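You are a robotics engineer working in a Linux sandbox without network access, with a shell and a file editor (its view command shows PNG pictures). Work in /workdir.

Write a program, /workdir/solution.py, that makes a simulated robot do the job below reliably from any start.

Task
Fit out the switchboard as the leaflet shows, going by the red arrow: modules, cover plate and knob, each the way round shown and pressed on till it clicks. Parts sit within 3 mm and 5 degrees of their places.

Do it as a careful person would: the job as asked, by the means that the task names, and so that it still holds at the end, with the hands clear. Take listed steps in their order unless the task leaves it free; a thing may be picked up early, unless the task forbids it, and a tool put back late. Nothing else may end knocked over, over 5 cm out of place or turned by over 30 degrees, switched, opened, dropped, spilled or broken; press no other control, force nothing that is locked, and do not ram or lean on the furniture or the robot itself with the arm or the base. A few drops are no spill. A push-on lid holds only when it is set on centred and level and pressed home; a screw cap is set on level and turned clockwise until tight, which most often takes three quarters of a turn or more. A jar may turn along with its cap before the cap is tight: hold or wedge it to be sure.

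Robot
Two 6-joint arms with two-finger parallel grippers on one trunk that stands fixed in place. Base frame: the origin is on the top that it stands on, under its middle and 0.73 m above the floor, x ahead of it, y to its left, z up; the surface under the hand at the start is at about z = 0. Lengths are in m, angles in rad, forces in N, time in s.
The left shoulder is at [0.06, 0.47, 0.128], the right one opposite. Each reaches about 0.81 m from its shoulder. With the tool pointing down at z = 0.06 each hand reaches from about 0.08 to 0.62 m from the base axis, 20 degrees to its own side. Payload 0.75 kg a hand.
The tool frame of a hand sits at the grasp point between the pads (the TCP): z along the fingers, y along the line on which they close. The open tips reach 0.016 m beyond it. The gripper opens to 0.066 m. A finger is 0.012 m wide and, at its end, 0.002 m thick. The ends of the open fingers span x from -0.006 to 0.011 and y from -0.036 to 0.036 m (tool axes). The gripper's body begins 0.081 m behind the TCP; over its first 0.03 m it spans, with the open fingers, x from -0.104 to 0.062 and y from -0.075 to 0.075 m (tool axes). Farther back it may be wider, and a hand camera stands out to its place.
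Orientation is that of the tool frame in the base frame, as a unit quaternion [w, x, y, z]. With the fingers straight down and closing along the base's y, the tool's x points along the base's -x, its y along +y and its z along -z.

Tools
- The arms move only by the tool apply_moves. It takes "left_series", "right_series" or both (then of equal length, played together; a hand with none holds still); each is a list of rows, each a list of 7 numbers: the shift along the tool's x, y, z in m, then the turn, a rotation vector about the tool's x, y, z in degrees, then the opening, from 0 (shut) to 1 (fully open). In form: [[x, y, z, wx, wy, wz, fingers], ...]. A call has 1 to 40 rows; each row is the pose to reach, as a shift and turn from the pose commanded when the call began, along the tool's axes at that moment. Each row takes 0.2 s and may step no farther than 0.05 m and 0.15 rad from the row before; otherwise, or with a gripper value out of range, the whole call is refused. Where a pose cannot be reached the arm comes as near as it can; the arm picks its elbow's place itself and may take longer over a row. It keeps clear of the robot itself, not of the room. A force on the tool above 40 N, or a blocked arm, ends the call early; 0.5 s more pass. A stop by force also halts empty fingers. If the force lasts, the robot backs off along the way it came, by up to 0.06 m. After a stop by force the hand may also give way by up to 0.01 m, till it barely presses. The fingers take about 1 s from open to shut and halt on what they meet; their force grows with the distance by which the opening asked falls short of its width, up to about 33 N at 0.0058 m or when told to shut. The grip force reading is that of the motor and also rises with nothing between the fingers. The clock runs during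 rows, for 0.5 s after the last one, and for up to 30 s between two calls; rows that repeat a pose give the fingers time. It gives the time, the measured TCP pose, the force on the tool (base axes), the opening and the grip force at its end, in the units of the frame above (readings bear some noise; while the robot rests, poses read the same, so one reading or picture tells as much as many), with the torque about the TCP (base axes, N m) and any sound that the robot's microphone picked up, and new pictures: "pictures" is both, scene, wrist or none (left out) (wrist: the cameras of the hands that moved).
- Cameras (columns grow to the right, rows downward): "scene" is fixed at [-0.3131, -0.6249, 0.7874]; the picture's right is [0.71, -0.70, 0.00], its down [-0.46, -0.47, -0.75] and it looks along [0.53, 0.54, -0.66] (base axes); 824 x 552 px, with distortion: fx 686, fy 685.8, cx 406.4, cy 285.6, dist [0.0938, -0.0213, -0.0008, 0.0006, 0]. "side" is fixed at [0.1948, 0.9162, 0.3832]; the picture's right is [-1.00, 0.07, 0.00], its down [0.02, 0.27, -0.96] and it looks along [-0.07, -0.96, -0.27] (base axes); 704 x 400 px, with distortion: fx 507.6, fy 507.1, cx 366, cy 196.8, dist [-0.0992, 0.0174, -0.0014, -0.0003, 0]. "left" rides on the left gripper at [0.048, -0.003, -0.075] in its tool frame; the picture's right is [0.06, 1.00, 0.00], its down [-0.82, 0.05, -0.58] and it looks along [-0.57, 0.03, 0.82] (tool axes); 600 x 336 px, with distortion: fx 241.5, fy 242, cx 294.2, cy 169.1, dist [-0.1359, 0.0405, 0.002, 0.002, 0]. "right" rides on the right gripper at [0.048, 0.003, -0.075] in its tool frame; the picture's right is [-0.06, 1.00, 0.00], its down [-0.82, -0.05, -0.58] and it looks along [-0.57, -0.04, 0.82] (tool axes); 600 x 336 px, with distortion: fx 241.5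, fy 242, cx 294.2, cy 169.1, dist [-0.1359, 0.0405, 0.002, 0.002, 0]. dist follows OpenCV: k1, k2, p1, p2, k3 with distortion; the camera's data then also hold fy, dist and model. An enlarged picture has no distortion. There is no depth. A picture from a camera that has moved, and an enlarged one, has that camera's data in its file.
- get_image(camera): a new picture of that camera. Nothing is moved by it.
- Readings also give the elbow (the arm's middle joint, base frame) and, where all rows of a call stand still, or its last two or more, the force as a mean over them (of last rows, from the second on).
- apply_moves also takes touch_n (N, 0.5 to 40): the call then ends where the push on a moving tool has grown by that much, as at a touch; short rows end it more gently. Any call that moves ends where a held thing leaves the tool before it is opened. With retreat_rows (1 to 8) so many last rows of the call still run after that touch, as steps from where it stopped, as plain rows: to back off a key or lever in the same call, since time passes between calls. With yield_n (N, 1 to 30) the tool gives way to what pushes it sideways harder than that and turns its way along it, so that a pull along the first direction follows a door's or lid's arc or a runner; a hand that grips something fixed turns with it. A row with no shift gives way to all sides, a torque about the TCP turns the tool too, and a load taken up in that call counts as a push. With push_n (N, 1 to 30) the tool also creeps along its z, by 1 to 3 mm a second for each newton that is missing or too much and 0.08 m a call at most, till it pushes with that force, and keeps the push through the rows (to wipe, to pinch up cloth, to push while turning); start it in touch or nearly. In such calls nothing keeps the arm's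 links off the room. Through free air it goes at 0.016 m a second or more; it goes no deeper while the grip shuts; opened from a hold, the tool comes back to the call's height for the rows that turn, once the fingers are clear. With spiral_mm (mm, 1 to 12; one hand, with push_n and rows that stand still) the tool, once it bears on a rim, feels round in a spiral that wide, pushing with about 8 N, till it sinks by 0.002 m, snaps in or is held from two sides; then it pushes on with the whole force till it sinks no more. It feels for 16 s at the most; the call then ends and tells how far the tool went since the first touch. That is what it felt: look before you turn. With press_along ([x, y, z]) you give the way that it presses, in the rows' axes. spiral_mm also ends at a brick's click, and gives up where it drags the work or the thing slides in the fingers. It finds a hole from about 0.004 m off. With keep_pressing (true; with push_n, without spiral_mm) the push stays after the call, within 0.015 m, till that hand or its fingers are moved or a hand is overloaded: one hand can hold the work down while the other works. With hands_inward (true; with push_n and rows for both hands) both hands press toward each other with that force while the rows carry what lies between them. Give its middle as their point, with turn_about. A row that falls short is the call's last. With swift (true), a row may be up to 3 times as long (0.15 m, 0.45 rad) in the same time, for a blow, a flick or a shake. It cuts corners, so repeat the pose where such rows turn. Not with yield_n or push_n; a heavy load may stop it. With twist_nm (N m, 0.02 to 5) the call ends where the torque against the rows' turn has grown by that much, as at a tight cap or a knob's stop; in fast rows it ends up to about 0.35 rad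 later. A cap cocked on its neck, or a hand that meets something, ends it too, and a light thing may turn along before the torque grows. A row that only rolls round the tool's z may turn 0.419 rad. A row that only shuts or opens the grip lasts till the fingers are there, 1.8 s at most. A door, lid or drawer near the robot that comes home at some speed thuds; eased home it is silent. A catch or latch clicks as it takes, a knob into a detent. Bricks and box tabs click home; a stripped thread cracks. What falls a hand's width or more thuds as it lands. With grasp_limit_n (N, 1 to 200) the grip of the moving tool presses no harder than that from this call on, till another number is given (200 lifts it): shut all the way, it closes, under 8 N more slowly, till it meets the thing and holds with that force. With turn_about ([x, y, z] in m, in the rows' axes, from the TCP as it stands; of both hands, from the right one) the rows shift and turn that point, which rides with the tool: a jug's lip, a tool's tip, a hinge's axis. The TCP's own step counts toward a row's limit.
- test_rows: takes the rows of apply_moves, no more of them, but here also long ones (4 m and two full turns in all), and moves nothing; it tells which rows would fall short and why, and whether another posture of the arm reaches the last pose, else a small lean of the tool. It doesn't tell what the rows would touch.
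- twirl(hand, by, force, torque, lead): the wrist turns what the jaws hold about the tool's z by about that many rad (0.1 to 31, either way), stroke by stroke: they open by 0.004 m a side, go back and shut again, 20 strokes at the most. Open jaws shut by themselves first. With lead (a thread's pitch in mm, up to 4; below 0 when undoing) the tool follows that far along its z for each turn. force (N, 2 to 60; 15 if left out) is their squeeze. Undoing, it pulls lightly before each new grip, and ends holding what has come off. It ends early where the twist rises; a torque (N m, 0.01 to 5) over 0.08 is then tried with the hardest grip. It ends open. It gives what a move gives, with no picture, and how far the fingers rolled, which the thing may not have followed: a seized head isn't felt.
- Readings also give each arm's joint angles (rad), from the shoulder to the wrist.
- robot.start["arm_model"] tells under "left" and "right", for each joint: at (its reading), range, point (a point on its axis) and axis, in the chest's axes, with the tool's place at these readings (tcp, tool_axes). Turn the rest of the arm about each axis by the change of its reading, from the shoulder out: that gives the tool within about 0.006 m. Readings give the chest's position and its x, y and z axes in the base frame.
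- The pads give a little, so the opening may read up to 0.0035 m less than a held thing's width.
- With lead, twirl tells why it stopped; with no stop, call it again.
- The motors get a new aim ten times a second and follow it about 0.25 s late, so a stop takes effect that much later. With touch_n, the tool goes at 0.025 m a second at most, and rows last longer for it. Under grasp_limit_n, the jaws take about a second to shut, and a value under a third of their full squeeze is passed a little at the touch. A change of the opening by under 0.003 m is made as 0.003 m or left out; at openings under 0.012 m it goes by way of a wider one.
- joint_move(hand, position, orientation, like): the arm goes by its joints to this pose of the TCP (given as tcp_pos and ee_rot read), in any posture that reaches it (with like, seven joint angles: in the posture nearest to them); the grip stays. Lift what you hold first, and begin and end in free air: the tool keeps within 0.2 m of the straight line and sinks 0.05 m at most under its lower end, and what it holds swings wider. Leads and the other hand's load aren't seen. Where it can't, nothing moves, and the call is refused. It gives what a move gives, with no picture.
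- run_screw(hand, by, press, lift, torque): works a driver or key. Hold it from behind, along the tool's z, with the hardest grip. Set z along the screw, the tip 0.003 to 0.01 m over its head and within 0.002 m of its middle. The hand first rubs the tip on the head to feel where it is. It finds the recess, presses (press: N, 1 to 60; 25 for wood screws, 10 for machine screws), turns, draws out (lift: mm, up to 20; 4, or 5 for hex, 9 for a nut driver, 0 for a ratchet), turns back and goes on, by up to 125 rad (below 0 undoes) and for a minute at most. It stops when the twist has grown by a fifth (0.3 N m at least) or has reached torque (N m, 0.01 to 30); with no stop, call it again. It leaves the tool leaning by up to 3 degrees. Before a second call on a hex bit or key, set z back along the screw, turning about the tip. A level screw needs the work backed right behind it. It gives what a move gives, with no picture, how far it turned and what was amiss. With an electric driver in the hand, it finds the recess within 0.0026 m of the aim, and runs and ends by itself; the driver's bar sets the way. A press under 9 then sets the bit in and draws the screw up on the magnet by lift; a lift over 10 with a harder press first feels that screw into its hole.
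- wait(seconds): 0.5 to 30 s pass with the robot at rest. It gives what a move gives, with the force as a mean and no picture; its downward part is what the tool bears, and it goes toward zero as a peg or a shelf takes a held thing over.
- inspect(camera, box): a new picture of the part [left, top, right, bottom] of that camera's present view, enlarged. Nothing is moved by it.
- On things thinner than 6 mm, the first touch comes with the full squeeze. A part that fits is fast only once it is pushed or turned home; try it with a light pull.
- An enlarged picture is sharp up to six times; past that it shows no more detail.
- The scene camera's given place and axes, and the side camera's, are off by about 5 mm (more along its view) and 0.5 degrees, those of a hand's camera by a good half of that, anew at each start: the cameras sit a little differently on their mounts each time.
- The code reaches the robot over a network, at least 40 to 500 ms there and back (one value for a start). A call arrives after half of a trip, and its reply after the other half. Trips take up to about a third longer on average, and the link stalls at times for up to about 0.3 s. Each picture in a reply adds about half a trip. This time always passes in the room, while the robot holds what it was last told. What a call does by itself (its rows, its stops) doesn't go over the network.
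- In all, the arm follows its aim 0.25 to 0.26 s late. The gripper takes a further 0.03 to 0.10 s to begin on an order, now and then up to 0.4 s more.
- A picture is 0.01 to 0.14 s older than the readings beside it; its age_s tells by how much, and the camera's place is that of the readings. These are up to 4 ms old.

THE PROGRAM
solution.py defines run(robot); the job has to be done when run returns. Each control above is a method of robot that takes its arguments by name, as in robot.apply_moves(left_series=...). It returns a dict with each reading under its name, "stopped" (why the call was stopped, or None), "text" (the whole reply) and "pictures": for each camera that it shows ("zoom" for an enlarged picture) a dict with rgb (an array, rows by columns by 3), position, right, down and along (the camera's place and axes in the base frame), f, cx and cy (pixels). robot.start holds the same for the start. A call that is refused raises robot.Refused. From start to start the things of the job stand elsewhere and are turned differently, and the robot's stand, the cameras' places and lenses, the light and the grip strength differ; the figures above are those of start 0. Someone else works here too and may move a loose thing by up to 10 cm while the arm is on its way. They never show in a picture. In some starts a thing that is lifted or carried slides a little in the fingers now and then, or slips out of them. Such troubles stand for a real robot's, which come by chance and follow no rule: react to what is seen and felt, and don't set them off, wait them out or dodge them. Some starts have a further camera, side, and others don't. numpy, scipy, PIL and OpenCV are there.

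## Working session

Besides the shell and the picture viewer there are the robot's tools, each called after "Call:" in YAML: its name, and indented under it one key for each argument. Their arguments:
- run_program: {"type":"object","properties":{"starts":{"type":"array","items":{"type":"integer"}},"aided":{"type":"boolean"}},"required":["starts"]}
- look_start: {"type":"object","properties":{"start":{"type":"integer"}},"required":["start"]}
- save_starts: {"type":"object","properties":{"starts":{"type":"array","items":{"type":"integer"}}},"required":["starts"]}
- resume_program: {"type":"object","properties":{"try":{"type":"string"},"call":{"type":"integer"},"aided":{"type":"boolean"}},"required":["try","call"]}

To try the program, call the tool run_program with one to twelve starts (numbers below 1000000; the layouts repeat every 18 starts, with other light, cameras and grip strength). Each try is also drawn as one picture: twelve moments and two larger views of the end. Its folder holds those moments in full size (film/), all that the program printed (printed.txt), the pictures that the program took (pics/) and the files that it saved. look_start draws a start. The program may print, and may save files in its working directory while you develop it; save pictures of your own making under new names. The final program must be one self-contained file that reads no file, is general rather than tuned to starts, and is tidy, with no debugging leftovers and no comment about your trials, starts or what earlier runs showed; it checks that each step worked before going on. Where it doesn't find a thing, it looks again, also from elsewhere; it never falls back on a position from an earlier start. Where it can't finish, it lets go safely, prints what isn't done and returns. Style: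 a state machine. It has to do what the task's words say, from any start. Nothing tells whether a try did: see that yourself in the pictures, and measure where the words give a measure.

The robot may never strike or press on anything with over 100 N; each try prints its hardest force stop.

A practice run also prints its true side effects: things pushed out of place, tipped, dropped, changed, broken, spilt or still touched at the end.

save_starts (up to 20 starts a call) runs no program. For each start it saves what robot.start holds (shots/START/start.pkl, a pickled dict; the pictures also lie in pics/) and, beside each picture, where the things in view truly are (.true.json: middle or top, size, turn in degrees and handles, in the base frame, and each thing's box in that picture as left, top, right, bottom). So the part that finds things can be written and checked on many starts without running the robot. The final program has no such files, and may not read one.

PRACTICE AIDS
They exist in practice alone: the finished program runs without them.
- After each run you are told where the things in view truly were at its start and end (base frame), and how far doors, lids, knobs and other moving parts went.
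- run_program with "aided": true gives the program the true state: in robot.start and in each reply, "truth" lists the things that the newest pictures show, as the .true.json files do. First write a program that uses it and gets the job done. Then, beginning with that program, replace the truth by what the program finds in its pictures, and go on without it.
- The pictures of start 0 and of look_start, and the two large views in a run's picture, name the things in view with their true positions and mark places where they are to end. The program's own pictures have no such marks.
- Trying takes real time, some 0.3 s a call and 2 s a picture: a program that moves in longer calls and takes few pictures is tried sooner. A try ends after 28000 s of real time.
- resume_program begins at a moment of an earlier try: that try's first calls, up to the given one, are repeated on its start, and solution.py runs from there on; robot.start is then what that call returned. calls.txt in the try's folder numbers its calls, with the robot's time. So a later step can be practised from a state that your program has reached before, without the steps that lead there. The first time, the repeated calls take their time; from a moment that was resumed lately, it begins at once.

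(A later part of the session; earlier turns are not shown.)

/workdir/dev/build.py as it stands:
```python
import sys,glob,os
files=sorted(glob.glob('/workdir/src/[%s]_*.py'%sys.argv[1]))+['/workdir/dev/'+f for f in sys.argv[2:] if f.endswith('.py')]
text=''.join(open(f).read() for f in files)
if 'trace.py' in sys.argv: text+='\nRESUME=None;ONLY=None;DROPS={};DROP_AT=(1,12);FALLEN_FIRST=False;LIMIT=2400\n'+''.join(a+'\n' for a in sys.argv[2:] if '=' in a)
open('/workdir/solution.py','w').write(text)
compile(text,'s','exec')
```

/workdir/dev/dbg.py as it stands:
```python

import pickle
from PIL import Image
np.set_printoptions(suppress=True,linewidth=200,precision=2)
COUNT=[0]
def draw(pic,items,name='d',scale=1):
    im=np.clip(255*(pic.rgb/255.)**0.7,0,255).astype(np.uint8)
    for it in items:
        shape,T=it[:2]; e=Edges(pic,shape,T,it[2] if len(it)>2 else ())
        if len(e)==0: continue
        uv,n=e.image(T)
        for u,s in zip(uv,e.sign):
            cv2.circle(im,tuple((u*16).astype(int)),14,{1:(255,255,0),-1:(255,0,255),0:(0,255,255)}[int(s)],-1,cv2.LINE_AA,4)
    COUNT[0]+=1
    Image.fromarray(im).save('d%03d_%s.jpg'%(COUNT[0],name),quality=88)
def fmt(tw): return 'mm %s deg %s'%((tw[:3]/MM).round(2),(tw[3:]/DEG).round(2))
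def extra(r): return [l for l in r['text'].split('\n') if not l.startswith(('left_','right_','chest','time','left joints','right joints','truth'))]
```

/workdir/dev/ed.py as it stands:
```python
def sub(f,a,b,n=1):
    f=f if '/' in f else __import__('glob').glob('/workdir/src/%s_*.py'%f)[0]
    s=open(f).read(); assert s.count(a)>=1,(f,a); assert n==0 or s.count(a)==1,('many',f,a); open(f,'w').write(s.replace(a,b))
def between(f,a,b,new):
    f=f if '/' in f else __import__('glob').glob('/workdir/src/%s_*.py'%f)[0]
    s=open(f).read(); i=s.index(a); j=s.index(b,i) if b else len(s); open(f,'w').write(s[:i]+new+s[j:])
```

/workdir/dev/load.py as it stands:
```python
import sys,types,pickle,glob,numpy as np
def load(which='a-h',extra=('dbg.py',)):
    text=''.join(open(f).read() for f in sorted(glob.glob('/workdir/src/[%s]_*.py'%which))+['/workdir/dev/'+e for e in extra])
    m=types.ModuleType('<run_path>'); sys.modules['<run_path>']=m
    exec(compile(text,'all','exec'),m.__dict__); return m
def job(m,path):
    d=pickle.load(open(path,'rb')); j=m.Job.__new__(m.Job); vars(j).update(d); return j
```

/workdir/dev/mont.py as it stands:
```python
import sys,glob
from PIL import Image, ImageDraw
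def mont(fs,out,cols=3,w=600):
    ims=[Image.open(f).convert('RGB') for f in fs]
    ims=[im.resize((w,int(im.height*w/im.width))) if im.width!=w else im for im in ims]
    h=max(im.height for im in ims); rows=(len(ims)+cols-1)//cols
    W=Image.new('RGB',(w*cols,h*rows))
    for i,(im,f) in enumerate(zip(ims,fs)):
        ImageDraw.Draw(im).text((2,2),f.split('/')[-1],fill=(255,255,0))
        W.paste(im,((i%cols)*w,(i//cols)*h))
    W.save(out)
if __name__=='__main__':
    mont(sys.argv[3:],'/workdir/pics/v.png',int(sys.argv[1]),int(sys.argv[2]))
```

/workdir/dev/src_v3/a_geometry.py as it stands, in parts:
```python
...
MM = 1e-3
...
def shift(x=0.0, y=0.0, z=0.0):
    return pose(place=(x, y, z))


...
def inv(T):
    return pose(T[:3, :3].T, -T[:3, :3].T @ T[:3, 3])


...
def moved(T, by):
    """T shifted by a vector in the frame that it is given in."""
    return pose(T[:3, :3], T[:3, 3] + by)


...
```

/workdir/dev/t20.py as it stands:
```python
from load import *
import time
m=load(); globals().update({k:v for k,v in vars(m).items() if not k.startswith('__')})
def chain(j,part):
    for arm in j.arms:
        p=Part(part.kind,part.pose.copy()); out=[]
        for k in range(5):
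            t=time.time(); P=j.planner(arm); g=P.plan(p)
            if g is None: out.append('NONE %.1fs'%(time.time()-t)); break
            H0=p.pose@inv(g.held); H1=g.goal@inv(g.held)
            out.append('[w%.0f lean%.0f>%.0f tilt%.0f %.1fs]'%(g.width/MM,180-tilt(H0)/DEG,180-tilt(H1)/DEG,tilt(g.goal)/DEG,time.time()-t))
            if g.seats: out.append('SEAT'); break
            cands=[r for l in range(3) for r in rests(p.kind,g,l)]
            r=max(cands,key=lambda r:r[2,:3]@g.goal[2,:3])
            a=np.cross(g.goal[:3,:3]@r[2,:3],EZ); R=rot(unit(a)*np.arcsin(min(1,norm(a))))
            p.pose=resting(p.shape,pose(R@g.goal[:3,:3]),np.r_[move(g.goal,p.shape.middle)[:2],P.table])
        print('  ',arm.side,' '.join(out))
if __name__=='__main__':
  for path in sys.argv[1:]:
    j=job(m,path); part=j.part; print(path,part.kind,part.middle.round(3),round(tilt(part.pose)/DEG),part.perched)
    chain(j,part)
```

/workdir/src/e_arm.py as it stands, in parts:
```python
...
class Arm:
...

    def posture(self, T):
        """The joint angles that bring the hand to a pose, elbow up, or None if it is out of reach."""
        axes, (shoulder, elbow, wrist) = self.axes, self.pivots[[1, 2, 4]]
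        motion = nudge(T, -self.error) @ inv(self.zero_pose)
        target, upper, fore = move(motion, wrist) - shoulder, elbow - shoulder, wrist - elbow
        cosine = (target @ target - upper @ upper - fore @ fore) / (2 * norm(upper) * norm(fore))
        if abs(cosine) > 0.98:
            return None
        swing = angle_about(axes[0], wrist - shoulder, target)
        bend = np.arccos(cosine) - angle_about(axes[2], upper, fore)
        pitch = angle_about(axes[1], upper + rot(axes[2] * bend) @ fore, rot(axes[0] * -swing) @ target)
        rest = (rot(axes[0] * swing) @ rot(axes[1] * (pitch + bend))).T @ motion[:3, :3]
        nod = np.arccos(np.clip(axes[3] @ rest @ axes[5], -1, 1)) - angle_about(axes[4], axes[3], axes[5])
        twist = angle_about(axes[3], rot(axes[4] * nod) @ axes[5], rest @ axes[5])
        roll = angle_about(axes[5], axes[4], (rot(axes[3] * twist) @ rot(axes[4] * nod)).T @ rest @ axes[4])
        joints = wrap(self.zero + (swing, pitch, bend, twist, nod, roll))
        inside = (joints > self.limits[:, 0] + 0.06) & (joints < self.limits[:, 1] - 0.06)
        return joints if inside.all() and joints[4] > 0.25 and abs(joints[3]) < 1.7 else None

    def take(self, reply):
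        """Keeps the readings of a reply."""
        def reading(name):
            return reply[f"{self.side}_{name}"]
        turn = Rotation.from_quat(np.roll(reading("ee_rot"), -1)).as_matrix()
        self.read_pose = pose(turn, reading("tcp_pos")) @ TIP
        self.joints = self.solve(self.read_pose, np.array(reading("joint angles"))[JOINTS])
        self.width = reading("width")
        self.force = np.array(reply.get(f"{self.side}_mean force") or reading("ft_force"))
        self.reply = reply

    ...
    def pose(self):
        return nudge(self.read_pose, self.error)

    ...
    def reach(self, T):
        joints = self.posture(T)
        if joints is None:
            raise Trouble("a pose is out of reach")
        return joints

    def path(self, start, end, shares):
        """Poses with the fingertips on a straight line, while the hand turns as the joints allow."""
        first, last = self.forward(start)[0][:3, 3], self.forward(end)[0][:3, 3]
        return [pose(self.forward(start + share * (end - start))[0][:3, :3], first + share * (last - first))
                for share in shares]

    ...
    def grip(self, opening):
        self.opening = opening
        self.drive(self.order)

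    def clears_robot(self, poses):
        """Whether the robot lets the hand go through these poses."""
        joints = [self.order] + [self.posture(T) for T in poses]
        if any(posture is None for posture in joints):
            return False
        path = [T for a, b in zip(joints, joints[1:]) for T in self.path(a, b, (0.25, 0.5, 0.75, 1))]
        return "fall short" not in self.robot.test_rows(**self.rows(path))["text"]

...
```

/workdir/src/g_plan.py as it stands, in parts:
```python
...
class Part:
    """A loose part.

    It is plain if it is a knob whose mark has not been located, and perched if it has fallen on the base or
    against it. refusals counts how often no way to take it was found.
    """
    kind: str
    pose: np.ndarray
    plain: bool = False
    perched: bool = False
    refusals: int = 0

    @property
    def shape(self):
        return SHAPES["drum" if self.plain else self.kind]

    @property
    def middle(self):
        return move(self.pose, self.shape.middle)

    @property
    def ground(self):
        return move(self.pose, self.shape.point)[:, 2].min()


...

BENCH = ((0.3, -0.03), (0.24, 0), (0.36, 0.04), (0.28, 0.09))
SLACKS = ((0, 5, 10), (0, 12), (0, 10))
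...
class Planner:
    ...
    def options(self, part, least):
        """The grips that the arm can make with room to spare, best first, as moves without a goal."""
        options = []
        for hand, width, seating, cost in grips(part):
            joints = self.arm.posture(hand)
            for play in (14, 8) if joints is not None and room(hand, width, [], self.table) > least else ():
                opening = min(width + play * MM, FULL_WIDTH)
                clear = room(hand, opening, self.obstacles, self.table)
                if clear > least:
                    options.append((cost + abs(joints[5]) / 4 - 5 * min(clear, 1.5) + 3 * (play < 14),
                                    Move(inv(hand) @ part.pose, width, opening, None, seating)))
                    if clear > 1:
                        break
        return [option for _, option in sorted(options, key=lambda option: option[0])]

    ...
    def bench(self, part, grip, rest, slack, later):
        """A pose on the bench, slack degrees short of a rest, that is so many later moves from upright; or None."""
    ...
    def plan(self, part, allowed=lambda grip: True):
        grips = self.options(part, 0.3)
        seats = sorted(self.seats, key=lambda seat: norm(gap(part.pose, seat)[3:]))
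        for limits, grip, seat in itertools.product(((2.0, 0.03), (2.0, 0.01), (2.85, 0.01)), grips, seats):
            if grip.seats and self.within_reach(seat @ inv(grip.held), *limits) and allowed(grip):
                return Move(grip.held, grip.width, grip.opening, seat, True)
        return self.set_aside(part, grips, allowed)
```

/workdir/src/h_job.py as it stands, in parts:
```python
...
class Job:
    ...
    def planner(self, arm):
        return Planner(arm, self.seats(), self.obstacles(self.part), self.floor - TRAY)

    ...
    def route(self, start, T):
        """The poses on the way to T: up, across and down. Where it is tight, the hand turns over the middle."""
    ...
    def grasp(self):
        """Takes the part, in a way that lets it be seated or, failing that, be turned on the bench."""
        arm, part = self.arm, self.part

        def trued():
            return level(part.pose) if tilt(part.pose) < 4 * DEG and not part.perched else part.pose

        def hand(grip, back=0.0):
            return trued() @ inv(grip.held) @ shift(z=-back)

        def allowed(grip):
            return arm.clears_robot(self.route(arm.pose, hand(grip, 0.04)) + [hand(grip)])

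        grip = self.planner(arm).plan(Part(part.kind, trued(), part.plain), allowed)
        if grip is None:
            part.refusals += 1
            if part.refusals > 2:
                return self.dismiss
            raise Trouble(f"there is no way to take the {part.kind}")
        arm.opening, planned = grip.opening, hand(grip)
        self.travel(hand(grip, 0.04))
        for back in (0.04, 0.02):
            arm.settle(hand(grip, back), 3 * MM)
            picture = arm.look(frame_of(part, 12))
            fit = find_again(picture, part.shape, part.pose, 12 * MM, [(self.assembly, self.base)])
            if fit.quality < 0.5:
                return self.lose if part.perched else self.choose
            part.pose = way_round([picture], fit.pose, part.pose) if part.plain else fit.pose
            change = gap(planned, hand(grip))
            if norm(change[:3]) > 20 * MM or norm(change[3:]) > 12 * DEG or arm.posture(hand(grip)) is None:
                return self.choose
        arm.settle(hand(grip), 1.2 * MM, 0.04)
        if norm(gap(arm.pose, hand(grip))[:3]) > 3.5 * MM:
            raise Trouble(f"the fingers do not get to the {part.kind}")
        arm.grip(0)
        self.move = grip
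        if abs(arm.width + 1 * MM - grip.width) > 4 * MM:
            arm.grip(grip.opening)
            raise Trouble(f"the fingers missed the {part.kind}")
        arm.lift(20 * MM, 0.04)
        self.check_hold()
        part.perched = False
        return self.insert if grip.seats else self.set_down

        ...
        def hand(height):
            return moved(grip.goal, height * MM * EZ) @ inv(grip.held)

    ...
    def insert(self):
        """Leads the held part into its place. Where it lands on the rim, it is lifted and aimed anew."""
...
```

Call:
run_program:
  starts: [11,20,33,53,66,88]
  aided: true

```text
start 11: the program ran to its end; ended at 994 s after 794 calls; force stops 0; side effects: none; picture: runs/028_start11/film.png
truly, at the start (base frame, m): switchboard base middle [0.184, 0.005, 0.032], turned -90.0 degrees; white switch module middle [0.314, 0.185, 0.021], turned -90.0 degrees; white switch module middle [0.314, 0.245, 0.021], turned -90.0 degrees; white switch module middle [0.229, 0.185, 0.021], turned -90.0 degrees; white switch module middle [0.229, 0.245, 0.021], turned -90.0 degrees; red indicator module middle [0.314, 0.305, 0.021], turned -90.0 degrees; grey blank module middle [0.229, 0.305, 0.019], turned -90.0 degrees; white socket module middle [0.139, 0.26, 0.019], turned -90.0 degrees; black charger module middle [0.109, -0.18, 0.019], turned -90.0 degrees; cream regulator module middle [0.139, 0.18, 0.025], turned -90.0 degrees; gold cover plate middle [0.264, -0.245, 0.021], turned -90.0 degrees; black regulator knob middle [-0.05, -0.236, 0.008], turned -178.0 degrees
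truly, at the end (base frame, m): switchboard base middle [0.184, 0.005, 0.032], turned -90.0 degrees; white switch module middle [0.221, 0.039, 0.059], turned -91.0 degrees; white switch module middle [0.221, -0.006, 0.059], turned -90.0 degrees; white switch module middle [0.221, 0.061, 0.059], turned -90.0 degrees; white switch module middle [0.221, 0.016, 0.059], turned -90.0 degrees; red indicator module middle [0.147, 0.061, 0.059], turned -89.0 degrees; grey blank module middle [0.147, -0.052, 0.057], turned -89.0 degrees; white socket module middle [0.147, 0.027, 0.057], turned -90.0 degrees; black charger module middle [0.147, -0.018, 0.057], turned -90.0 degrees; cream regulator module middle [0.221, -0.04, 0.063], turned -90.0 degrees; gold cover plate middle [0.184, 0.005, 0.065], turned -90.0 degrees; black regulator knob middle [0.221, -0.04, 0.08], turned -90.0 degrees
real 857 s left 0 {'heard': 11, 'snap': 11} []

start 20: the program ran to its end; ended at 1082 s after 882 calls; force stops 0; side effects: none; picture: runs/028_start20/film.png
truly, at the start (base frame, m): switchboard base middle [0.184, 0.005, 0.032], turned -90.0 degrees; white switch module middle [0.342, 0.161, 0.015], turned 4.0 degrees; white switch module middle [0.314, 0.245, 0.021], turned -90.0 degrees; white switch module middle [0.229, 0.185, 0.021], turned -90.0 degrees; white switch module middle [0.229, 0.245, 0.021], turned -90.0 degrees; red indicator module middle [0.314, 0.305, 0.021], turned -90.0 degrees; grey blank module middle [0.229, 0.305, 0.019], turned -90.0 degrees; white socket module middle [0.139, 0.26, 0.019], turned -90.0 degrees; black charger module middle [0.0, -0.181, 0.015], turned 160.0 degrees; cream regulator module middle [0.139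, 0.18, 0.025], turned -90.0 degrees; gold cover plate middle [0.264, -0.245, 0.021], turned -90.0 degrees; black regulator knob middle [0.107, -0.332, 0.012], turned -21.0 degrees; switchboard leaflet middle [0.483, 0.054, 0.133], turned -91.0 degrees
truly, at the end (base frame, m): switchboard base middle [0.184, 0.005, 0.032], turned -90.0 degrees; white switch module middle [0.221, -0.006, 0.059], turned -90.0 degrees; white switch module middle [0.221, 0.016, 0.059], turned -90.0 degrees; white switch module middle [0.221, 0.061, 0.059], turned -89.0 degrees; white switch module middle [0.221, 0.039, 0.059], turned -90.0 degrees; red indicator module middle [0.147, 0.061, 0.059], turned -90.0 degrees; grey blank module middle [0.147, -0.052, 0.057], turned -89.0 degrees; white socket module middle [0.147, 0.027, 0.057], turned -90.0 degrees; black charger module middle [0.147, -0.018, 0.057], turned 90.0 degrees; cream regulator module middle [0.221, -0.04, 0.063], turned -90.0 degrees; gold cover plate middle [0.184, 0.005, 0.065], turned -90.0 degrees; black regulator knob middle [0.221, -0.04, 0.08], turned -90.0 degrees; switchboard leaflet middle [0.483, 0.054, 0.133], turned -91.0 degrees
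real 996 s left 0 {'heard': 11, 'snap': 11} []

start 33: the program ran to its end; ended at 1279 s after 818 calls; force stops 0; side effects: none; picture: runs/028_start33/film.png
truly, at the start (base frame, m): switchboard base middle [0.184, 0.005, 0.032], turned -90.0 degrees; white switch module middle [0.334, 0.084, 0.015], turned 144.0 degrees; white switch module middle [0.314, 0.245, 0.021], turned -90.0 degrees; white switch module middle [0.229, 0.185, 0.021], turned -90.0 degrees; white switch module middle [0.229, 0.245, 0.021], turned -90.0 degrees; red indicator module middle [0.314, 0.305, 0.021], turned -90.0 degrees; grey blank module middle [0.229, 0.305, 0.019], turned -90.0 degrees; white socket module middle [0.139, 0.26, 0.019], turned -90.0 degrees; black charger module middle [0.109, -0.18, 0.019], turned -90.0 degrees; cream regulator module middle [0.139, 0.18, 0.025], turned -90.0 degrees; gold cover plate middle [0.264, -0.245, 0.021], turned -90.0 degrees; black regulator knob middle [0.048, -0.328, 0.008], turned 65.0 degrees; switchboard leaflet middle [0.487, 0.027, 0.133], turned -90.0 degrees
truly, at the end (base frame, m): switchboard base middle [0.184, 0.005, 0.032], turned -90.0 degrees; white switch module middle [0.363, 0.441, 0.011], turned -3.0 degrees; white switch module middle [0.221, 0.016, 0.059], turned -91.0 degrees; white switch module middle [0.221, 0.061, 0.059], turned -90.0 degrees; white switch module middle [0.221, 0.039, 0.059], turned -91.0 degrees; red indicator module middle [0.314, 0.305, 0.021], turned -90.0 degrees; grey blank module middle [0.229, 0.305, 0.019], turned -90.0 degrees; white socket module middle [0.139, 0.26, 0.019], turned -90.0 degrees; black charger module middle [0.109, -0.18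, 0.019], turned -90.0 degrees; cream regulator module middle [0.139, 0.18, 0.025], turned -90.0 degrees; gold cover plate middle [0.264, -0.245, 0.021], turned -90.0 degrees; black regulator knob middle [0.048, -0.328, 0.008], turned 65.0 degrees
real 872 s left 8 {'heard': 3, 'snap': 3} []

start 53: the program ran to its end; ended at 1143 s after 874 calls; force stops 0; side effects: none; picture: runs/028_start53/film.png
truly, at the start (base frame, m): switchboard base middle [0.184, 0.005, 0.032], turned -90.0 degrees; white switch module middle [0.342, 0.127, 0.016], turned 179.0 degrees; white switch module middle [0.314, 0.245, 0.021], turned -90.0 degrees; white switch module middle [0.229, 0.185, 0.021], turned -90.0 degrees; white switch module middle [0.229, 0.245, 0.021], turned -90.0 degrees; red indicator module middle [0.314, 0.305, 0.021], turned -90.0 degrees; grey blank module middle [0.229, 0.305, 0.019], turned -90.0 degrees; white socket module middle [0.139, 0.26, 0.019], turned -90.0 degrees; black charger module middle [0.109, -0.18, 0.019], turned -90.0 degrees; cream regulator module middle [0.139, 0.18, 0.025], turned -90.0 degrees; gold cover plate middle [0.264, -0.245, 0.021], turned -90.0 degrees; black regulator knob middle [-0.032, -0.256, 0.008], turned 84.0 degrees
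truly, at the end (base frame, m): switchboard base middle [0.184, 0.005, 0.032], turned -90.0 degrees; white switch module middle [0.221, -0.006, 0.059], turned -90.0 degrees; white switch module middle [0.221, 0.016, 0.059], turned -89.0 degrees; white switch module middle [0.221, 0.062, 0.059], turned -90.0 degrees; white switch module middle [0.221, 0.039, 0.059], turned -89.0 degrees; red indicator module middle [0.147, 0.062, 0.059], turned -90.0 degrees; grey blank module middle [0.147, -0.051, 0.057], turned -90.0 degrees; white socket module middle [0.147, 0.028, 0.057], turned -89.0 degrees; black charger module middle [0.147, -0.017, 0.057], turned -90.0 degrees; cream regulator module middle [0.221, -0.04, 0.063], turned -90.0 degrees; gold cover plate middle [0.184, 0.005, 0.065], turned -90.0 degrees; black regulator knob middle [0.221, -0.04, 0.08], turned -90.0 degrees
real 966 s left 0 {'heard': 11, 'snap': 11} []

start 66: the program ran to its end; ended at 1057 s after 803 calls; force stops 0; side effects: none; picture: runs/028_start66/film.png
truly, at the start (base frame, m): switchboard base middle [0.184, 0.005, 0.032], turned -90.0 degrees; white switch module middle [0.314, 0.185, 0.021], turned -90.0 degrees; white switch module middle [0.314, 0.245, 0.021], turned -90.0 degrees; white switch module middle [0.229, 0.185, 0.021], turned -90.0 degrees; white switch module middle [0.229, 0.245, 0.021], turned -90.0 degrees; red indicator module middle [0.314, 0.305, 0.021], turned -90.0 degrees; grey blank module middle [0.229, 0.305, 0.019], turned -90.0 degrees; white socket module middle [0.139, 0.26, 0.019], turned -90.0 degrees; black charger module middle [0.109, -0.18, 0.019], turned -90.0 degrees; cream regulator module middle [0.03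, 0.092, 0.021], turned 179.0 degrees; gold cover plate middle [0.264, -0.245, 0.021], turned -90.0 degrees; black regulator knob middle [0.11, -0.326, 0.012], turned 75.0 degrees
truly, at the end (base frame, m): switchboard base middle [0.184, 0.005, 0.032], turned -90.0 degrees; white switch module middle [0.221, 0.039, 0.059], turned -90.0 degrees; white switch module middle [0.221, -0.006, 0.059], turned -90.0 degrees; white switch module middle [0.221, 0.061, 0.059], turned -90.0 degrees; white switch module middle [0.221, 0.016, 0.059], turned -90.0 degrees; red indicator module middle [0.147, 0.061, 0.059], turned -89.0 degrees; grey blank module middle [0.147, -0.052, 0.057], turned -90.0 degrees; white socket module middle [0.147, 0.027, 0.057], turned -90.0 degrees; black charger module middle [0.147, -0.018, 0.057], turned -91.0 degrees; cream regulator module middle [0.221, -0.04, 0.063], turned -89.0 degrees; gold cover plate middle [0.184, 0.005, 0.065], turned -90.0 degrees; black regulator knob middle [0.221, -0.04, 0.08], turned -91.0 degrees
real 874 s left 0 {'heard': 11, 'snap': 11} []

start 88: the program ran to its end; ended at 974 s after 792 calls; force stops 0; side effects: none; picture: runs/028_start88/film.png
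truly, at the start (base frame, m): switchboard base middle [0.184, 0.005, 0.032], turned -90.0 degrees; white switch module middle [0.314, 0.185, 0.021], turned -90.0 degrees; white switch module middle [0.314, 0.245, 0.021], turned -90.0 degrees; white switch module middle [0.229, 0.185, 0.021], turned -90.0 degrees; white switch module middle [0.229, 0.245, 0.021], turned -90.0 degrees; red indicator module middle [0.314, 0.305, 0.021], turned -90.0 degrees; grey blank module middle [0.229, 0.305, 0.019], turned -90.0 degrees; white socket module middle [0.139, 0.26, 0.019], turned -90.0 degrees; black charger module middle [0.109, -0.18, 0.019], turned -90.0 degrees; cream regulator module middle [0.025, 0.107, 0.021], turned -13.0 degrees; gold cover plate middle [0.264, -0.245, 0.021], turned -90.0 degrees; black regulator knob middle [-0.033, -0.263, 0.008], turned 18.0 degrees
truly, at the end (base frame, m): switchboard base middle [0.184, 0.005, 0.032], turned -90.0 degrees; white switch module middle [0.221, 0.039, 0.059], turned -89.0 degrees; white switch module middle [0.221, -0.006, 0.059], turned -89.0 degrees; white switch module middle [0.221, 0.061, 0.059], turned -90.0 degrees; white switch module middle [0.221, 0.016, 0.059], turned -90.0 degrees; red indicator module middle [0.147, 0.061, 0.059], turned -90.0 degrees; grey blank module middle [0.147, -0.052, 0.057], turned -90.0 degrees; white socket module middle [0.147, 0.027, 0.057], turned -90.0 degrees; black charger module middle [0.147, -0.018, 0.057], turned -90.0 degrees; cream regulator module middle [0.221, -0.04, 0.063], turned -90.0 degrees; gold cover plate middle [0.184, 0.005, 0.065], turned -90.0 degrees; black regulator knob middle [0.221, -0.04, 0.08], turned -88.0 degrees
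real 883 s left 0 {'heard': 11, 'snap': 11} []
```

```bash
cd /workdir; awk '/approach switch/{n++} n>=4' runs/028_start33/trace.txt | cut -c1-200 | head -120
```

```text
approach switch call 131 t 165
   plan left 0.1s seat w45/58 z[0.01 0.0 -1.0] x[-0.0 1.0 -0.0]
   search 31 switch [230.0 252.0 2.0] p1 n1 0s 0.89 [226.6 247.0 34.5] y-89 t2
grasp switch call 137 t 169
   plan left 0.4s seat w45/58 z[0.0 0.0 -1.0] x[-0.0 1.0 0.0]
   settle [0.5 -0.3 1.0] [0.0 -0.0 4.0]
   see 32 switch q0.64 v1.00 [0.6 1.9 -0.4] [-4.4 -0.6 0.4]
   settle [-0.1 0.5 -0.1] [3.0 -4.0 -1.0]
   see 33 switch q0.83 v1.00 [1.2 -0.4 -0.2] [4.1 0.6 -0.0]
   settle [-1.0 -0.0 -0.3] [0.0 -1.0 -2.0]
   grip 0.0 43.7
   see 34 switch q0.94 v0.80 [-0.1 1.0 0.3] [-1.6 -0.8 0.1]
insert switch call 148 t 178
   see 35 switch q0.92 v0.80 [0.0 -0.1 -0.1] [0.3 -0.0 -0.0]
   see 36 base q0.87 v0.57 [0.7 0.3 0.2] [0.3 -0.1 -0.1]
   descend 1.0 [-0.9 -0.3 10.3] [-0.0 0.1 0.3] F[0.0 -0.0 2.0]
   see 37 switch q0.86 v0.80 [0.0 0.0 -0.0] [0.0 0.0 -0.0]
   see 38 base q0.88 v0.55 [0.2 0.3 0.2] [0.0 0.0 0.1]
   descend 0.6 [1.9 -0.4 4.1] [-0.0 -0.1 -0.2] F[-0.0 -0.0 3.0]
   descend 0.6 [0.0 -0.5 2.8] [0.1 0.1 -0.2] F[-0.0 -0.0 3.0]
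   descend 0 [0.1 0.8 -3.6] [0.0 -0.2 0.1] F[1.0 0.0 3.0]
   sink [0.0 0.7 -12.0] [0.0 -0.2 0.1] F[-1.0 0.0 2.0]
   grip 52.0 51.8
press switch call 175 t 210
   see 39 base q0.87 v0.67 [-0.2 -0.3 -0.1] [-0.1 0.1 -0.1]
   off [-0.0 0.1 1.4 -1.0 -0.1 0.2]
   grip 0.0 0.0
   descend 0.8 [-0.8 0.3 0.5]
   push 2 [-0.8 0.3 -0.1] [-1.0 3.0 5.0]
   push 7 [-0.6 0.2 -0.3] [-1.0 1.0 9.0]
   push 12 [-0.2 0.2 -0.5] [-2.0 3.0 13.0]
   ! ['heard: snap']
   push 16 [-0.6 0.4 -1.3] [-3.0 3.0 18.0]
   push 0 [-0.7 0.3 -1.0] [-1.0 3.0 4.0]
   see 40 base q0.87 v0.66 [-0.0 0.0 -0.2] [-0.1 0.0 -0.0]
   off [0.0 -0.0 0.3 -0.9 -0.1 -0.5]
approach switch call 194 t 228
   plan left 0.1s seat w45/58 z[0.0 0.0 -1.0] x[-0.0 1.0 -0.0]
   search 41 switch [315.0 252.0 3.0] p1 n1 0s 0.87 [311.8 244.6 35.0] y-89 t2
grasp switch call 200 t 232
   plan left 0.4s seat w45/58 z[0.0 0.0 -1.0] x[-0.0 1.0 0.0]
   settle [-0.5 1.0 -0.0] [-3.0 4.0 -1.0]
   see 42 switch q0.69 v1.00 [-0.1 2.5 -1.2] [-3.8 0.0 0.2]
   settle [1.2 1.6 -1.2] [6.0 -6.0 -1.0]
   see 43 switch q0.87 v1.00 [1.5 0.1 0.7] [3.6 0.1 0.1]
   settle [0.0 -0.6 0.8] [-2.0 2.0 1.0]
   grip 0.0 44.0
   see 44 switch q0.94 v0.81 [-0.2 2.0 -1.1] [-1.7 -1.3 0.2]
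insert switch call 211 t 241
   see 45 switch q0.91 v0.81 [0.0 -0.1 -0.1] [0.3 0.1 0.0]
   see 46 base q0.78 v0.51 [0.1 0.6 0.4] [0.2 -0.0 -0.4]
   descend 1.0 [0.3 -0.3 10.6] [0.1 -0.1 -0.1] F[-0.0 -0.0 3.0]
   see 47 switch q0.91 v0.81 [-0.0 -0.0 0.0] [0.2 -0.1 0.1]
   see 48 base q0.77 v0.50 [0.5 0.1 0.2] [0.0 -0.1 0.2]
   descend 0.6 [1.0 -0.6 3.9] [0.1 0.2 0.1] F[0.0 -0.0 2.0]
   descend 0.6 [1.3 2.0 3.0] [0.0 -0.1 -0.0] F[1.0 -1.0 2.0]
   descend 0.6 [-1.3 -0.3 3.4] [0.1 0.1 0.2] F[1.0 -0.0 3.0]
   descend 0 [0.8 0.1 -3.7] [0.0 -0.1 -0.0] F[-0.0 -1.0 3.0]
   sink [0.6 0.4 -11.6] [0.1 0.1 -0.0] F[0.0 0.0 3.0]
   grip 52.0 51.8
press switch call 242 t 278
   see 49 base q0.86 v0.59 [-0.2 -0.3 -0.4] [-0.1 0.1 -0.1]
   off [-0.1 -0.0 1.4 -1.0 -0.1 -0.2]
   grip 0.0 0.0
   descend 0.8 [-0.3 -0.6 3.0]
   push 2 [-1.1 -0.8 0.1] [-1.0 2.0 4.0]
   push 7 [-0.8 -1.2 -0.2] [-0.0 -1.0 10.0]
   push 12 [-0.2 -1.1 -0.5] [-2.0 1.0 15.0]
   ! ['heard: snap']
   push 16 [-0.8 -0.8 -1.3] [-1.0 -0.0 17.0]
   push 0 [-0.9 -0.9 -0.9] [-2.0 4.0 4.0]
   see 50 base q0.83 v0.59 [-0.3 -0.1 -0.0] [0.1 -0.0 0.1]
   off [0.0 0.0 0.2 -1.0 -0.1 -0.7]
approach switch call 261 t 294
   plan left 0.3s bench [347.0 440.0 13.0] y0 t83 w45/58 z[0.0 0.01 -1.0] x[0.8 -0.6 -0.0]
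   search 51 switch [335.0 92.0 5.0] p1 n8 1s 0.87 [344.0 81.5 17.6] y137 t81 | 0.87 [344.0 81.5 17.6] y137 t81
grasp switch call 267 t 301
   plan left 0.6s bench [347.0 440.0 13.0] y0 t83 w45/58 z[-0.01 -0.02 -1.0] x[0.8 -0.6 0.0]
   settle [-1.9 0.9 -1.8] [1.0 -1.0 -3.0]
   see 52 switch q0.87 v1.00 [0.2 1.0 -0.4] [0.0 0.2 0.3]
   settle [-0.2 -0.1 -1.2] [1.0 -0.0 3.0]
   see 53 switch q0.88 v1.00 [0.7 0.8 -0.3] [-0.2 -0.1 0.4]
   settle [0.5 -0.4 0.4] [1.0 -0.0 2.0]
   grip 0.0 43.7
   see 54 switch q0.88 v0.77 [-0.5 0.3 -0.2] [0.2 0.3 -0.0]
set_down switch call 277 t 310
   see 55 switch q0.89 v0.77 [0.3 0.0 -0.3] [-0.2 -0.0 -0.1]
   settle [-0.1 -0.2 0.8] [-0.0 0.0 2.0]
   grip 59.0 58.8
approach switch call 293 t 331
   plan left 0.1s bench [360.0 440.0 30.4] y120 t0 w45/58 z[0.5 -0.01 -0.87] x[0.9 -0.0 0.5]
   search 56 switch [362.0 440.0 -0.0] p1 n8 1s 0.72 [346.8 434.0 10.6] y-22 t71 | 0.72 [347.2 433.1 12.1] y-145 t70
grasp switch call 300 t 338
   plan left 0.6s bench [360.0 440.0 30.4] y120 t0 w45/58 z[0.35 0.07 -0.93] x[0.9 -0.1 0.3]
   settle [0.2 0.5 -0.2] [1.0 0.0 -2.0]
   see 57 switch q0.51 v1.00 [-0.9 10.1 1.2] [-11.0 -5.4 4.5]
approach switch call 304 t 341
   plan left 0.1s bench [360.0 440.0 30.4] y90 t0 w45/58 z[0.5 -0.08 -0.86] x[0.9 0.0 0.5]
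   search 58 switch [359.0 444.0 -4.0] p1 n8 1s 0.71 [348.4 434.3 13.8] y170 t72 | 0.68 [348.4 434.0 11.2] y163 t77
grasp switch call 308 t 343
   plan left 0.7s bench [360.0 440.0 30.4] y-60 t0 w45/58 z[0.34 0.01 -0.94] x[0.9 -0.1 0.3]
   settle [-0.3 -0.0 0.5] [-1.0 0.0 2.0]
   see 59 switch q0.59 v1.00 [-2.3 8.9 -0.7] [-6.0 -0.8 2.4]
approach switch call 312 t 346
   plan left 0.1s bench [360.0 440.0 30.4] y120 t0 w45/58 z[0.5 -0.07 -0.86] x[-0.9 -0.0 -0.5]
   blocked by robot
   search 60 switch [359.0 443.0 -4.0] p1 n8 1s 0.89 [351.1 432.6 11.8] y-146 t85 | 0.89 [351.1 432.6 11.8] y34 t85
grasp switch call 319 t 352
   plan left 0.7s bench [420.0 510.0 30.4] y60 t0 w45/58 z[0.5 -0.07 -0.86] x[0.9 0.0 0.5]
   settle [-0.7 -2.4 -0.0] [-2.0 1.0 -2.0]
   see 61 switch q0.66 v1.00 [-1.3 11.7 -5.3] [-0.9 0.9 0.6]
approach switch call 325 t 358
   plan left 0.3s bench [366.5 451.3 13.0] y60 t83 w45/58 z[-0.0 -0.08 -1.0] x[-1.0 0.0 0.0]
   search 62 switch [363.0 444.0 -4.0] p1 n8 1s 0.85 [351.1 433.5 12.2] y30 t84 | 0.85 [351.1 433.6 12.2] y30 t84
grasp switch call 332 t 366
   plan left 0.6s bench [360.0 440.0 30.4] y120 t0 w45/58 z[0.5 -0.07 -0.86] x[0.9 0.0 0.5]
   settle [-0.5 0.1 -0.2] [4.0 -1.0 -4.0]
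   see 63 switch q0.86 v1.00 [-1.2 10.9 -5.9] [-0.7 -0.4 0.6]
approach switch call 339 t 373
   plan left 0.2s bench [347.0 440.0 13.0] y0 t83 w45/58 z[-0.0 -0.08 -1.0] x[-1.0 0.0 0.0]
```

```bash
cd /workdir; R=runs/028_start33; grep -n "approach switch call 339" $R/trace.txt; sed -n '/approach switch call 339/,+44p' $R/trace.txt | cut -c1-170 | grep -v settle;  python3 dev/mont.py 3 640 $R/d055_*.jpg $R/d056_*.jpg $R/d057_*.jpg $R/d060_*.jpg $R/d061_*.jpg $R/d062_*.jpg $R/d063_*.jpg $R/d064_*.jpg $R/d065_*.jpg
```

```text
185:approach switch call 339 t 373
approach switch call 339 t 373
   plan left 0.2s bench [347.0 440.0 13.0] y0 t83 w45/58 z[-0.0 -0.08 -1.0] x[-1.0 0.0 0.0]
   search 64 switch [363.0 444.0 -4.0] p1 n8 1s 0.87 [351.0 433.6 11.6] y32 t84 | 0.87 [351.0 433.6 11.6] y32 t84
grasp switch call 346 t 381
   plan left 0.5s bench [420.0 510.0 30.4] y90 t0 w45/58 z[0.5 -0.07 -0.86] x[0.9 0.0 0.5]
   see 65 switch q0.86 v1.00 [-0.8 10.6 -5.0] [-0.8 -0.2 0.8]
approach switch call 353 t 389
   plan left 0.2s bench [347.0 440.0 13.0] y0 t83 w45/58 z[-0.0 -0.08 -1.0] x[-1.0 0.0 0.0]
   search 66 switch [363.0 444.0 -4.0] p1 n8 1s 0.86 [351.1 433.6 11.8] y32 t84 | 0.86 [351.1 433.6 11.8] y32 t84
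grasp switch call 360 t 395
   plan left 0.6s bench [360.0 440.0 30.4] y120 t0 w45/58 z[0.5 -0.08 -0.86] x[0.9 0.0 0.5]
   see 67 switch q0.85 v1.00 [-0.7 10.0 -5.0] [-0.6 -0.5 0.6]
approach switch call 367 t 403
   plan left 0.2s bench [347.0 440.0 13.0] y0 t83 w45/58 z[-0.0 -0.08 -1.0] x[-1.0 0.0 0.0]
   search 68 switch [363.0 443.0 -4.0] p1 n8 1s 0.86 [351.2 433.9 11.8] y32 t84 | 0.86 [351.2 433.9 11.8] y32 t84
grasp switch call 374 t 410
   plan left 0.6s bench [420.0 510.0 30.4] y90 t0 w45/58 z[0.5 -0.07 -0.86] x[0.9 0.0 0.5]
   see 69 switch q0.86 v1.00 [-1.0 10.2 -5.1] [-0.6 -0.2 0.7]
approach switch call 381 t 417
   plan left 0.2s bench [347.0 440.0 13.0] y0 t83 w45/58 z[-0.0 -0.08 -1.0] x[-1.0 0.0 -0.0]
   search 70 switch [363.0 444.0 -4.0] p1 n8 1s 0.86 [351.0 433.8 11.8] y30 t83 | 0.86 [351.0 433.8 11.8] y30 t83
grasp switch call 388 t 424
   plan left 0.4s bench [360.0 440.0 30.4] y120 t0 w45/58 z[0.5 -0.07 -0.86] x[0.9 0.0 0.5]
   see 71 switch q0.86 v1.00 [-0.7 10.0 -5.0] [-0.7 -0.4 0.6]
approach switch call 395 t 431
   plan left 0.2s bench [347.0 440.0 13.0] y0 t83 w45/58 z[-0.0 -0.08 -1.0] x[-1.0 0.0 0.0]
   search 72 switch [363.0 443.0 -4.0] p1 n8 1s 0.86 [351.0 433.6 11.9] y31 t84 | 0.86 [351.0 433.6 11.9] y31 t84
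grasp switch call 402 t 438
   plan left 0.5s bench [360.0 440.0 30.4] y120 t0 w45/58 z[0.5 -0.08 -0.86] x[0.9 0.0 0.5]
   see 73 switch q0.86 v1.00 [-0.8 10.5 -5.2] [-0.7 -0.3 0.6]
approach switch call 409 t 444
   plan left 0.2s bench [347.0 440.0 13.0] y0 t83 w45/58 z[-0.0 -0.08 -1.0] x[-1.0 0.0 -0.0]
   search 74 switch [363.0 444.0 -4.0] p1 n8 1s 0.86 [350.9 433.8 11.6] y32 t84 | 0.86 [350.9 433.8 11.6] y32 t84
grasp switch call 416 t 452
   plan left 0.9s bench [420.0 510.0 30.4] y90 t0 w45/58 z[0.5 -0.08 -0.86] x[0.9 0.0 0.5]
   see 75 switch q0.86 v1.00 [-0.6 10.6 -5.1] [-0.6 -0.1 0.7]
approach switch call 423 t 459
   plan left 0.2s bench [347.0 440.0 13.0] y0 t83 w45/58 z[-0.0 -0.08 -1.0] x[-1.0 0.0 -0.0]
   search 76 switch [363.0 444.0 -4.0] p1 n8 1s 0.87 [351.0 433.9 12.0] y31 t84 | 0.87 [351.0 433.9 12.0] y31 t84
```

View /workdir/pics/v.png

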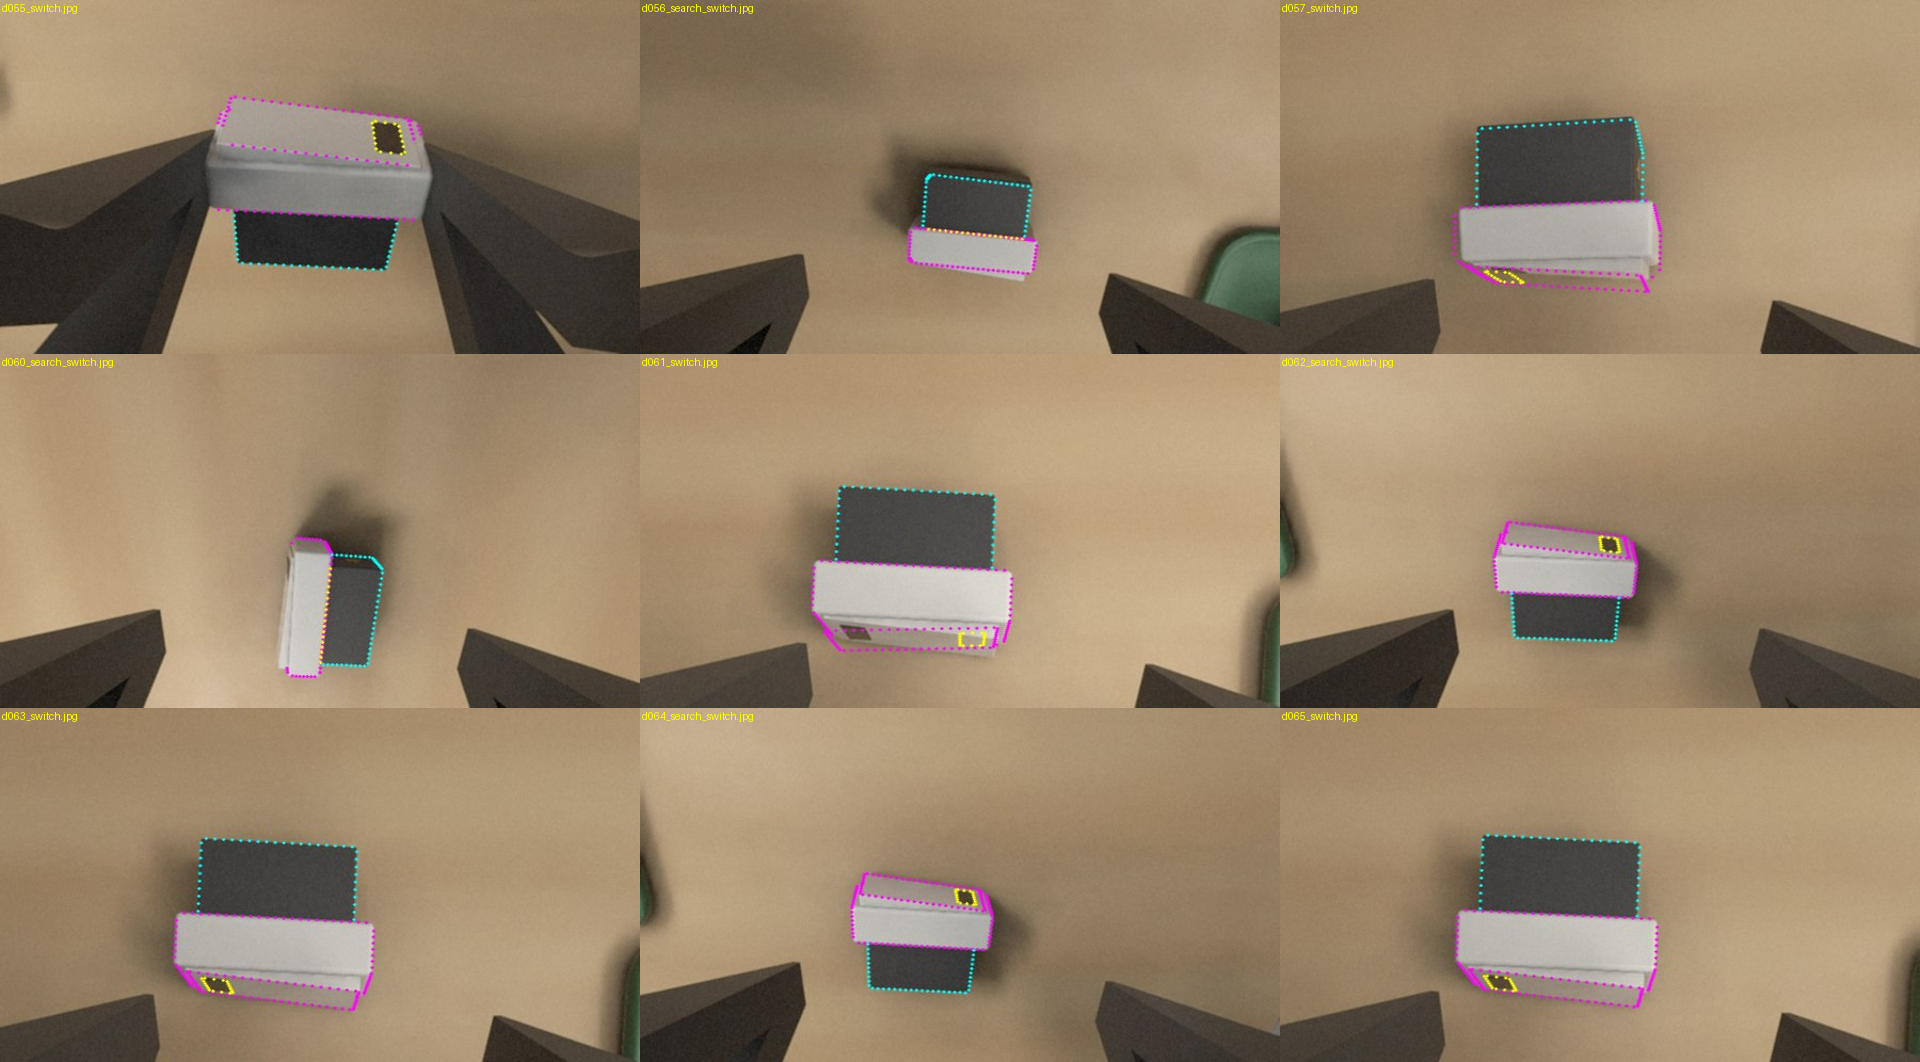

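```bash
cd /workdir; cat > dev/t34.py <<'E'
import sys; sys.path.insert(0,'/workdir/dev')
from load import *
m=load(); globals().update({k:v for k,v in vars(m).items() if not k.startswith('__')})
j=job(m,'/workdir/runs/028_start33/job0339.pkl'); a=j.arm; p=j.part
print(a.limits.T, a.error)
print(p.pose[:3,3])
q=Part('switch',moved(p.pose,np.array([1.2,-10.9,5.9])*MM))
g=j.planner(a).plan(q); h=q.pose@inv(g.held)
for k in range(0,12,2): print(k,a.posture(moved(h,np.array([-1.2,10.9,-5.9])*MM*k/10)))
print(a.posture(h@shift(z=-0.04)))
E
python3 dev/t34.py
```

```text
[[-3.05 -1.82  0.03 -3.05 -1.83 -3.05]
 [ 3.05  1.22  3.11  3.05  2.2   3.05]] [ 0.    0.   -0.   -0.01 -0.07 -0.07]
[0.35 0.44 0.01]
0 [ 0.15 -0.19  2.61 -0.13  0.26 -2.79]
2 [ 0.14 -0.18  2.62 -0.11  0.25 -2.81]
4 None
6 None
8 None
10 None
[ 0.15 -0.38  2.62 -0.08  0.44 -2.84]
```

```bash
cd /workdir; cat > dev/e1.py <<'E'
from ed import *
sub('e','''    def posture(self, T):
        """The joint angles that bring the hand to a pose, elbow up, or None if it is out of reach."""''','''    def posture(self, T, spare=0.0):
        """The joint angles that bring the hand to a pose, elbow up and with an angle to spare; else None."""''')
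sub('e','if abs(cosine) > 0.98:','if abs(cosine) > np.cos(0.2 + spare):')
between('e','        inside = (joints > self.limits','\n    def take','''        inside = (joints > self.limits[:, 0] + 0.06 + spare) & (joints < self.limits[:, 1] - 0.06 - spare)
        return joints if inside.all() and joints[4] > 0.25 + spare and abs(joints[3]) < 1.7 - spare else None
''')
sub('g','''            joints = self.arm.posture(hand)
            for play''','''            joints = self.arm.posture(hand, SPARE)
            for play''')
sub('g','''            joints = self.arm.posture(hand)
            if joints is not None and abs(joints[5]) < 2.4''','''            joints = self.arm.posture(hand, SPARE)
            if joints is not None and abs(joints[5]) < 2.4''')
sub('g','BENCH = (','SPARE = 0.08\nBENCH = (')
sub('g','''against it. refusals counts how often no way to take it was found.
''','''against it. tries counts the goes at taking it since it was last held, refusals those with no way to take it.
''')
sub('g','    refusals: int = 0\n','    tries: int = 0\n    refusals: int = 0\n')
sub('h','''        """Takes the part, in a way that lets it be seated or, failing that, be turned on the bench."""
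        arm, part = self.arm, self.part
''','''        """Takes the part, in a way that lets it be seated or, failing that, be turned on the bench.

        After each two goes that came to nothing, one more of the best grips is passed over.
        """
        arm, part, offers = self.arm, self.part, itertools.count()
''')
sub('h','''            return arm.clears_robot(self.route(arm.pose, hand(grip, 0.04)) + [hand(grip)])
''','''            way = self.route(arm.pose, hand(grip, 0.04)) + [hand(grip)]
            return arm.clears_robot(way) and next(offers) >= part.tries // 2
''')
sub('h','''        arm.opening, planned = grip.opening, hand(grip)
''','''        part.tries += 1
        arm.opening, planned = grip.opening, hand(grip)
''')
sub('h','''arm.posture(hand(grip)) is None:
                return self.choose''','''arm.posture(hand(grip)) is None:
                return self.grasp if part.tries % 3 else self.choose''')
sub('h','''        part.perched = False
        return self.insert''','''        part.perched, part.tries, part.refusals = False, 0, 0
        return self.insert''')
E
cd dev && python3 e1.py; python3 t21.py 1 & python3 t21.py 3; wait; cd ..; grep -c . runs/028_start33/trace.txt; for s in 11 20 53 66 88; do echo $s; grep -c "^grasp" runs/028_start$s/trace.txt; grep "descend 0 " runs/028_start$s/trace.txt | wc -l; done
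```

```text
knob [0.24 0.05 0.07] 0 [False, False] [0, 0] 0.5s
1 70
0 70
426
11
11
11
20
13
12
53
13
11
66
13
11
88
11
11
```

```bash
cd /workdir; python3 dev/build.py a-h dbg.py trace.py LIMIT=3000 "DROPS={'*':0.12,'plate':0.4,'knob':0.4}" 'DROP_AT=(0.5,9)'
```

```text
(no output)
```

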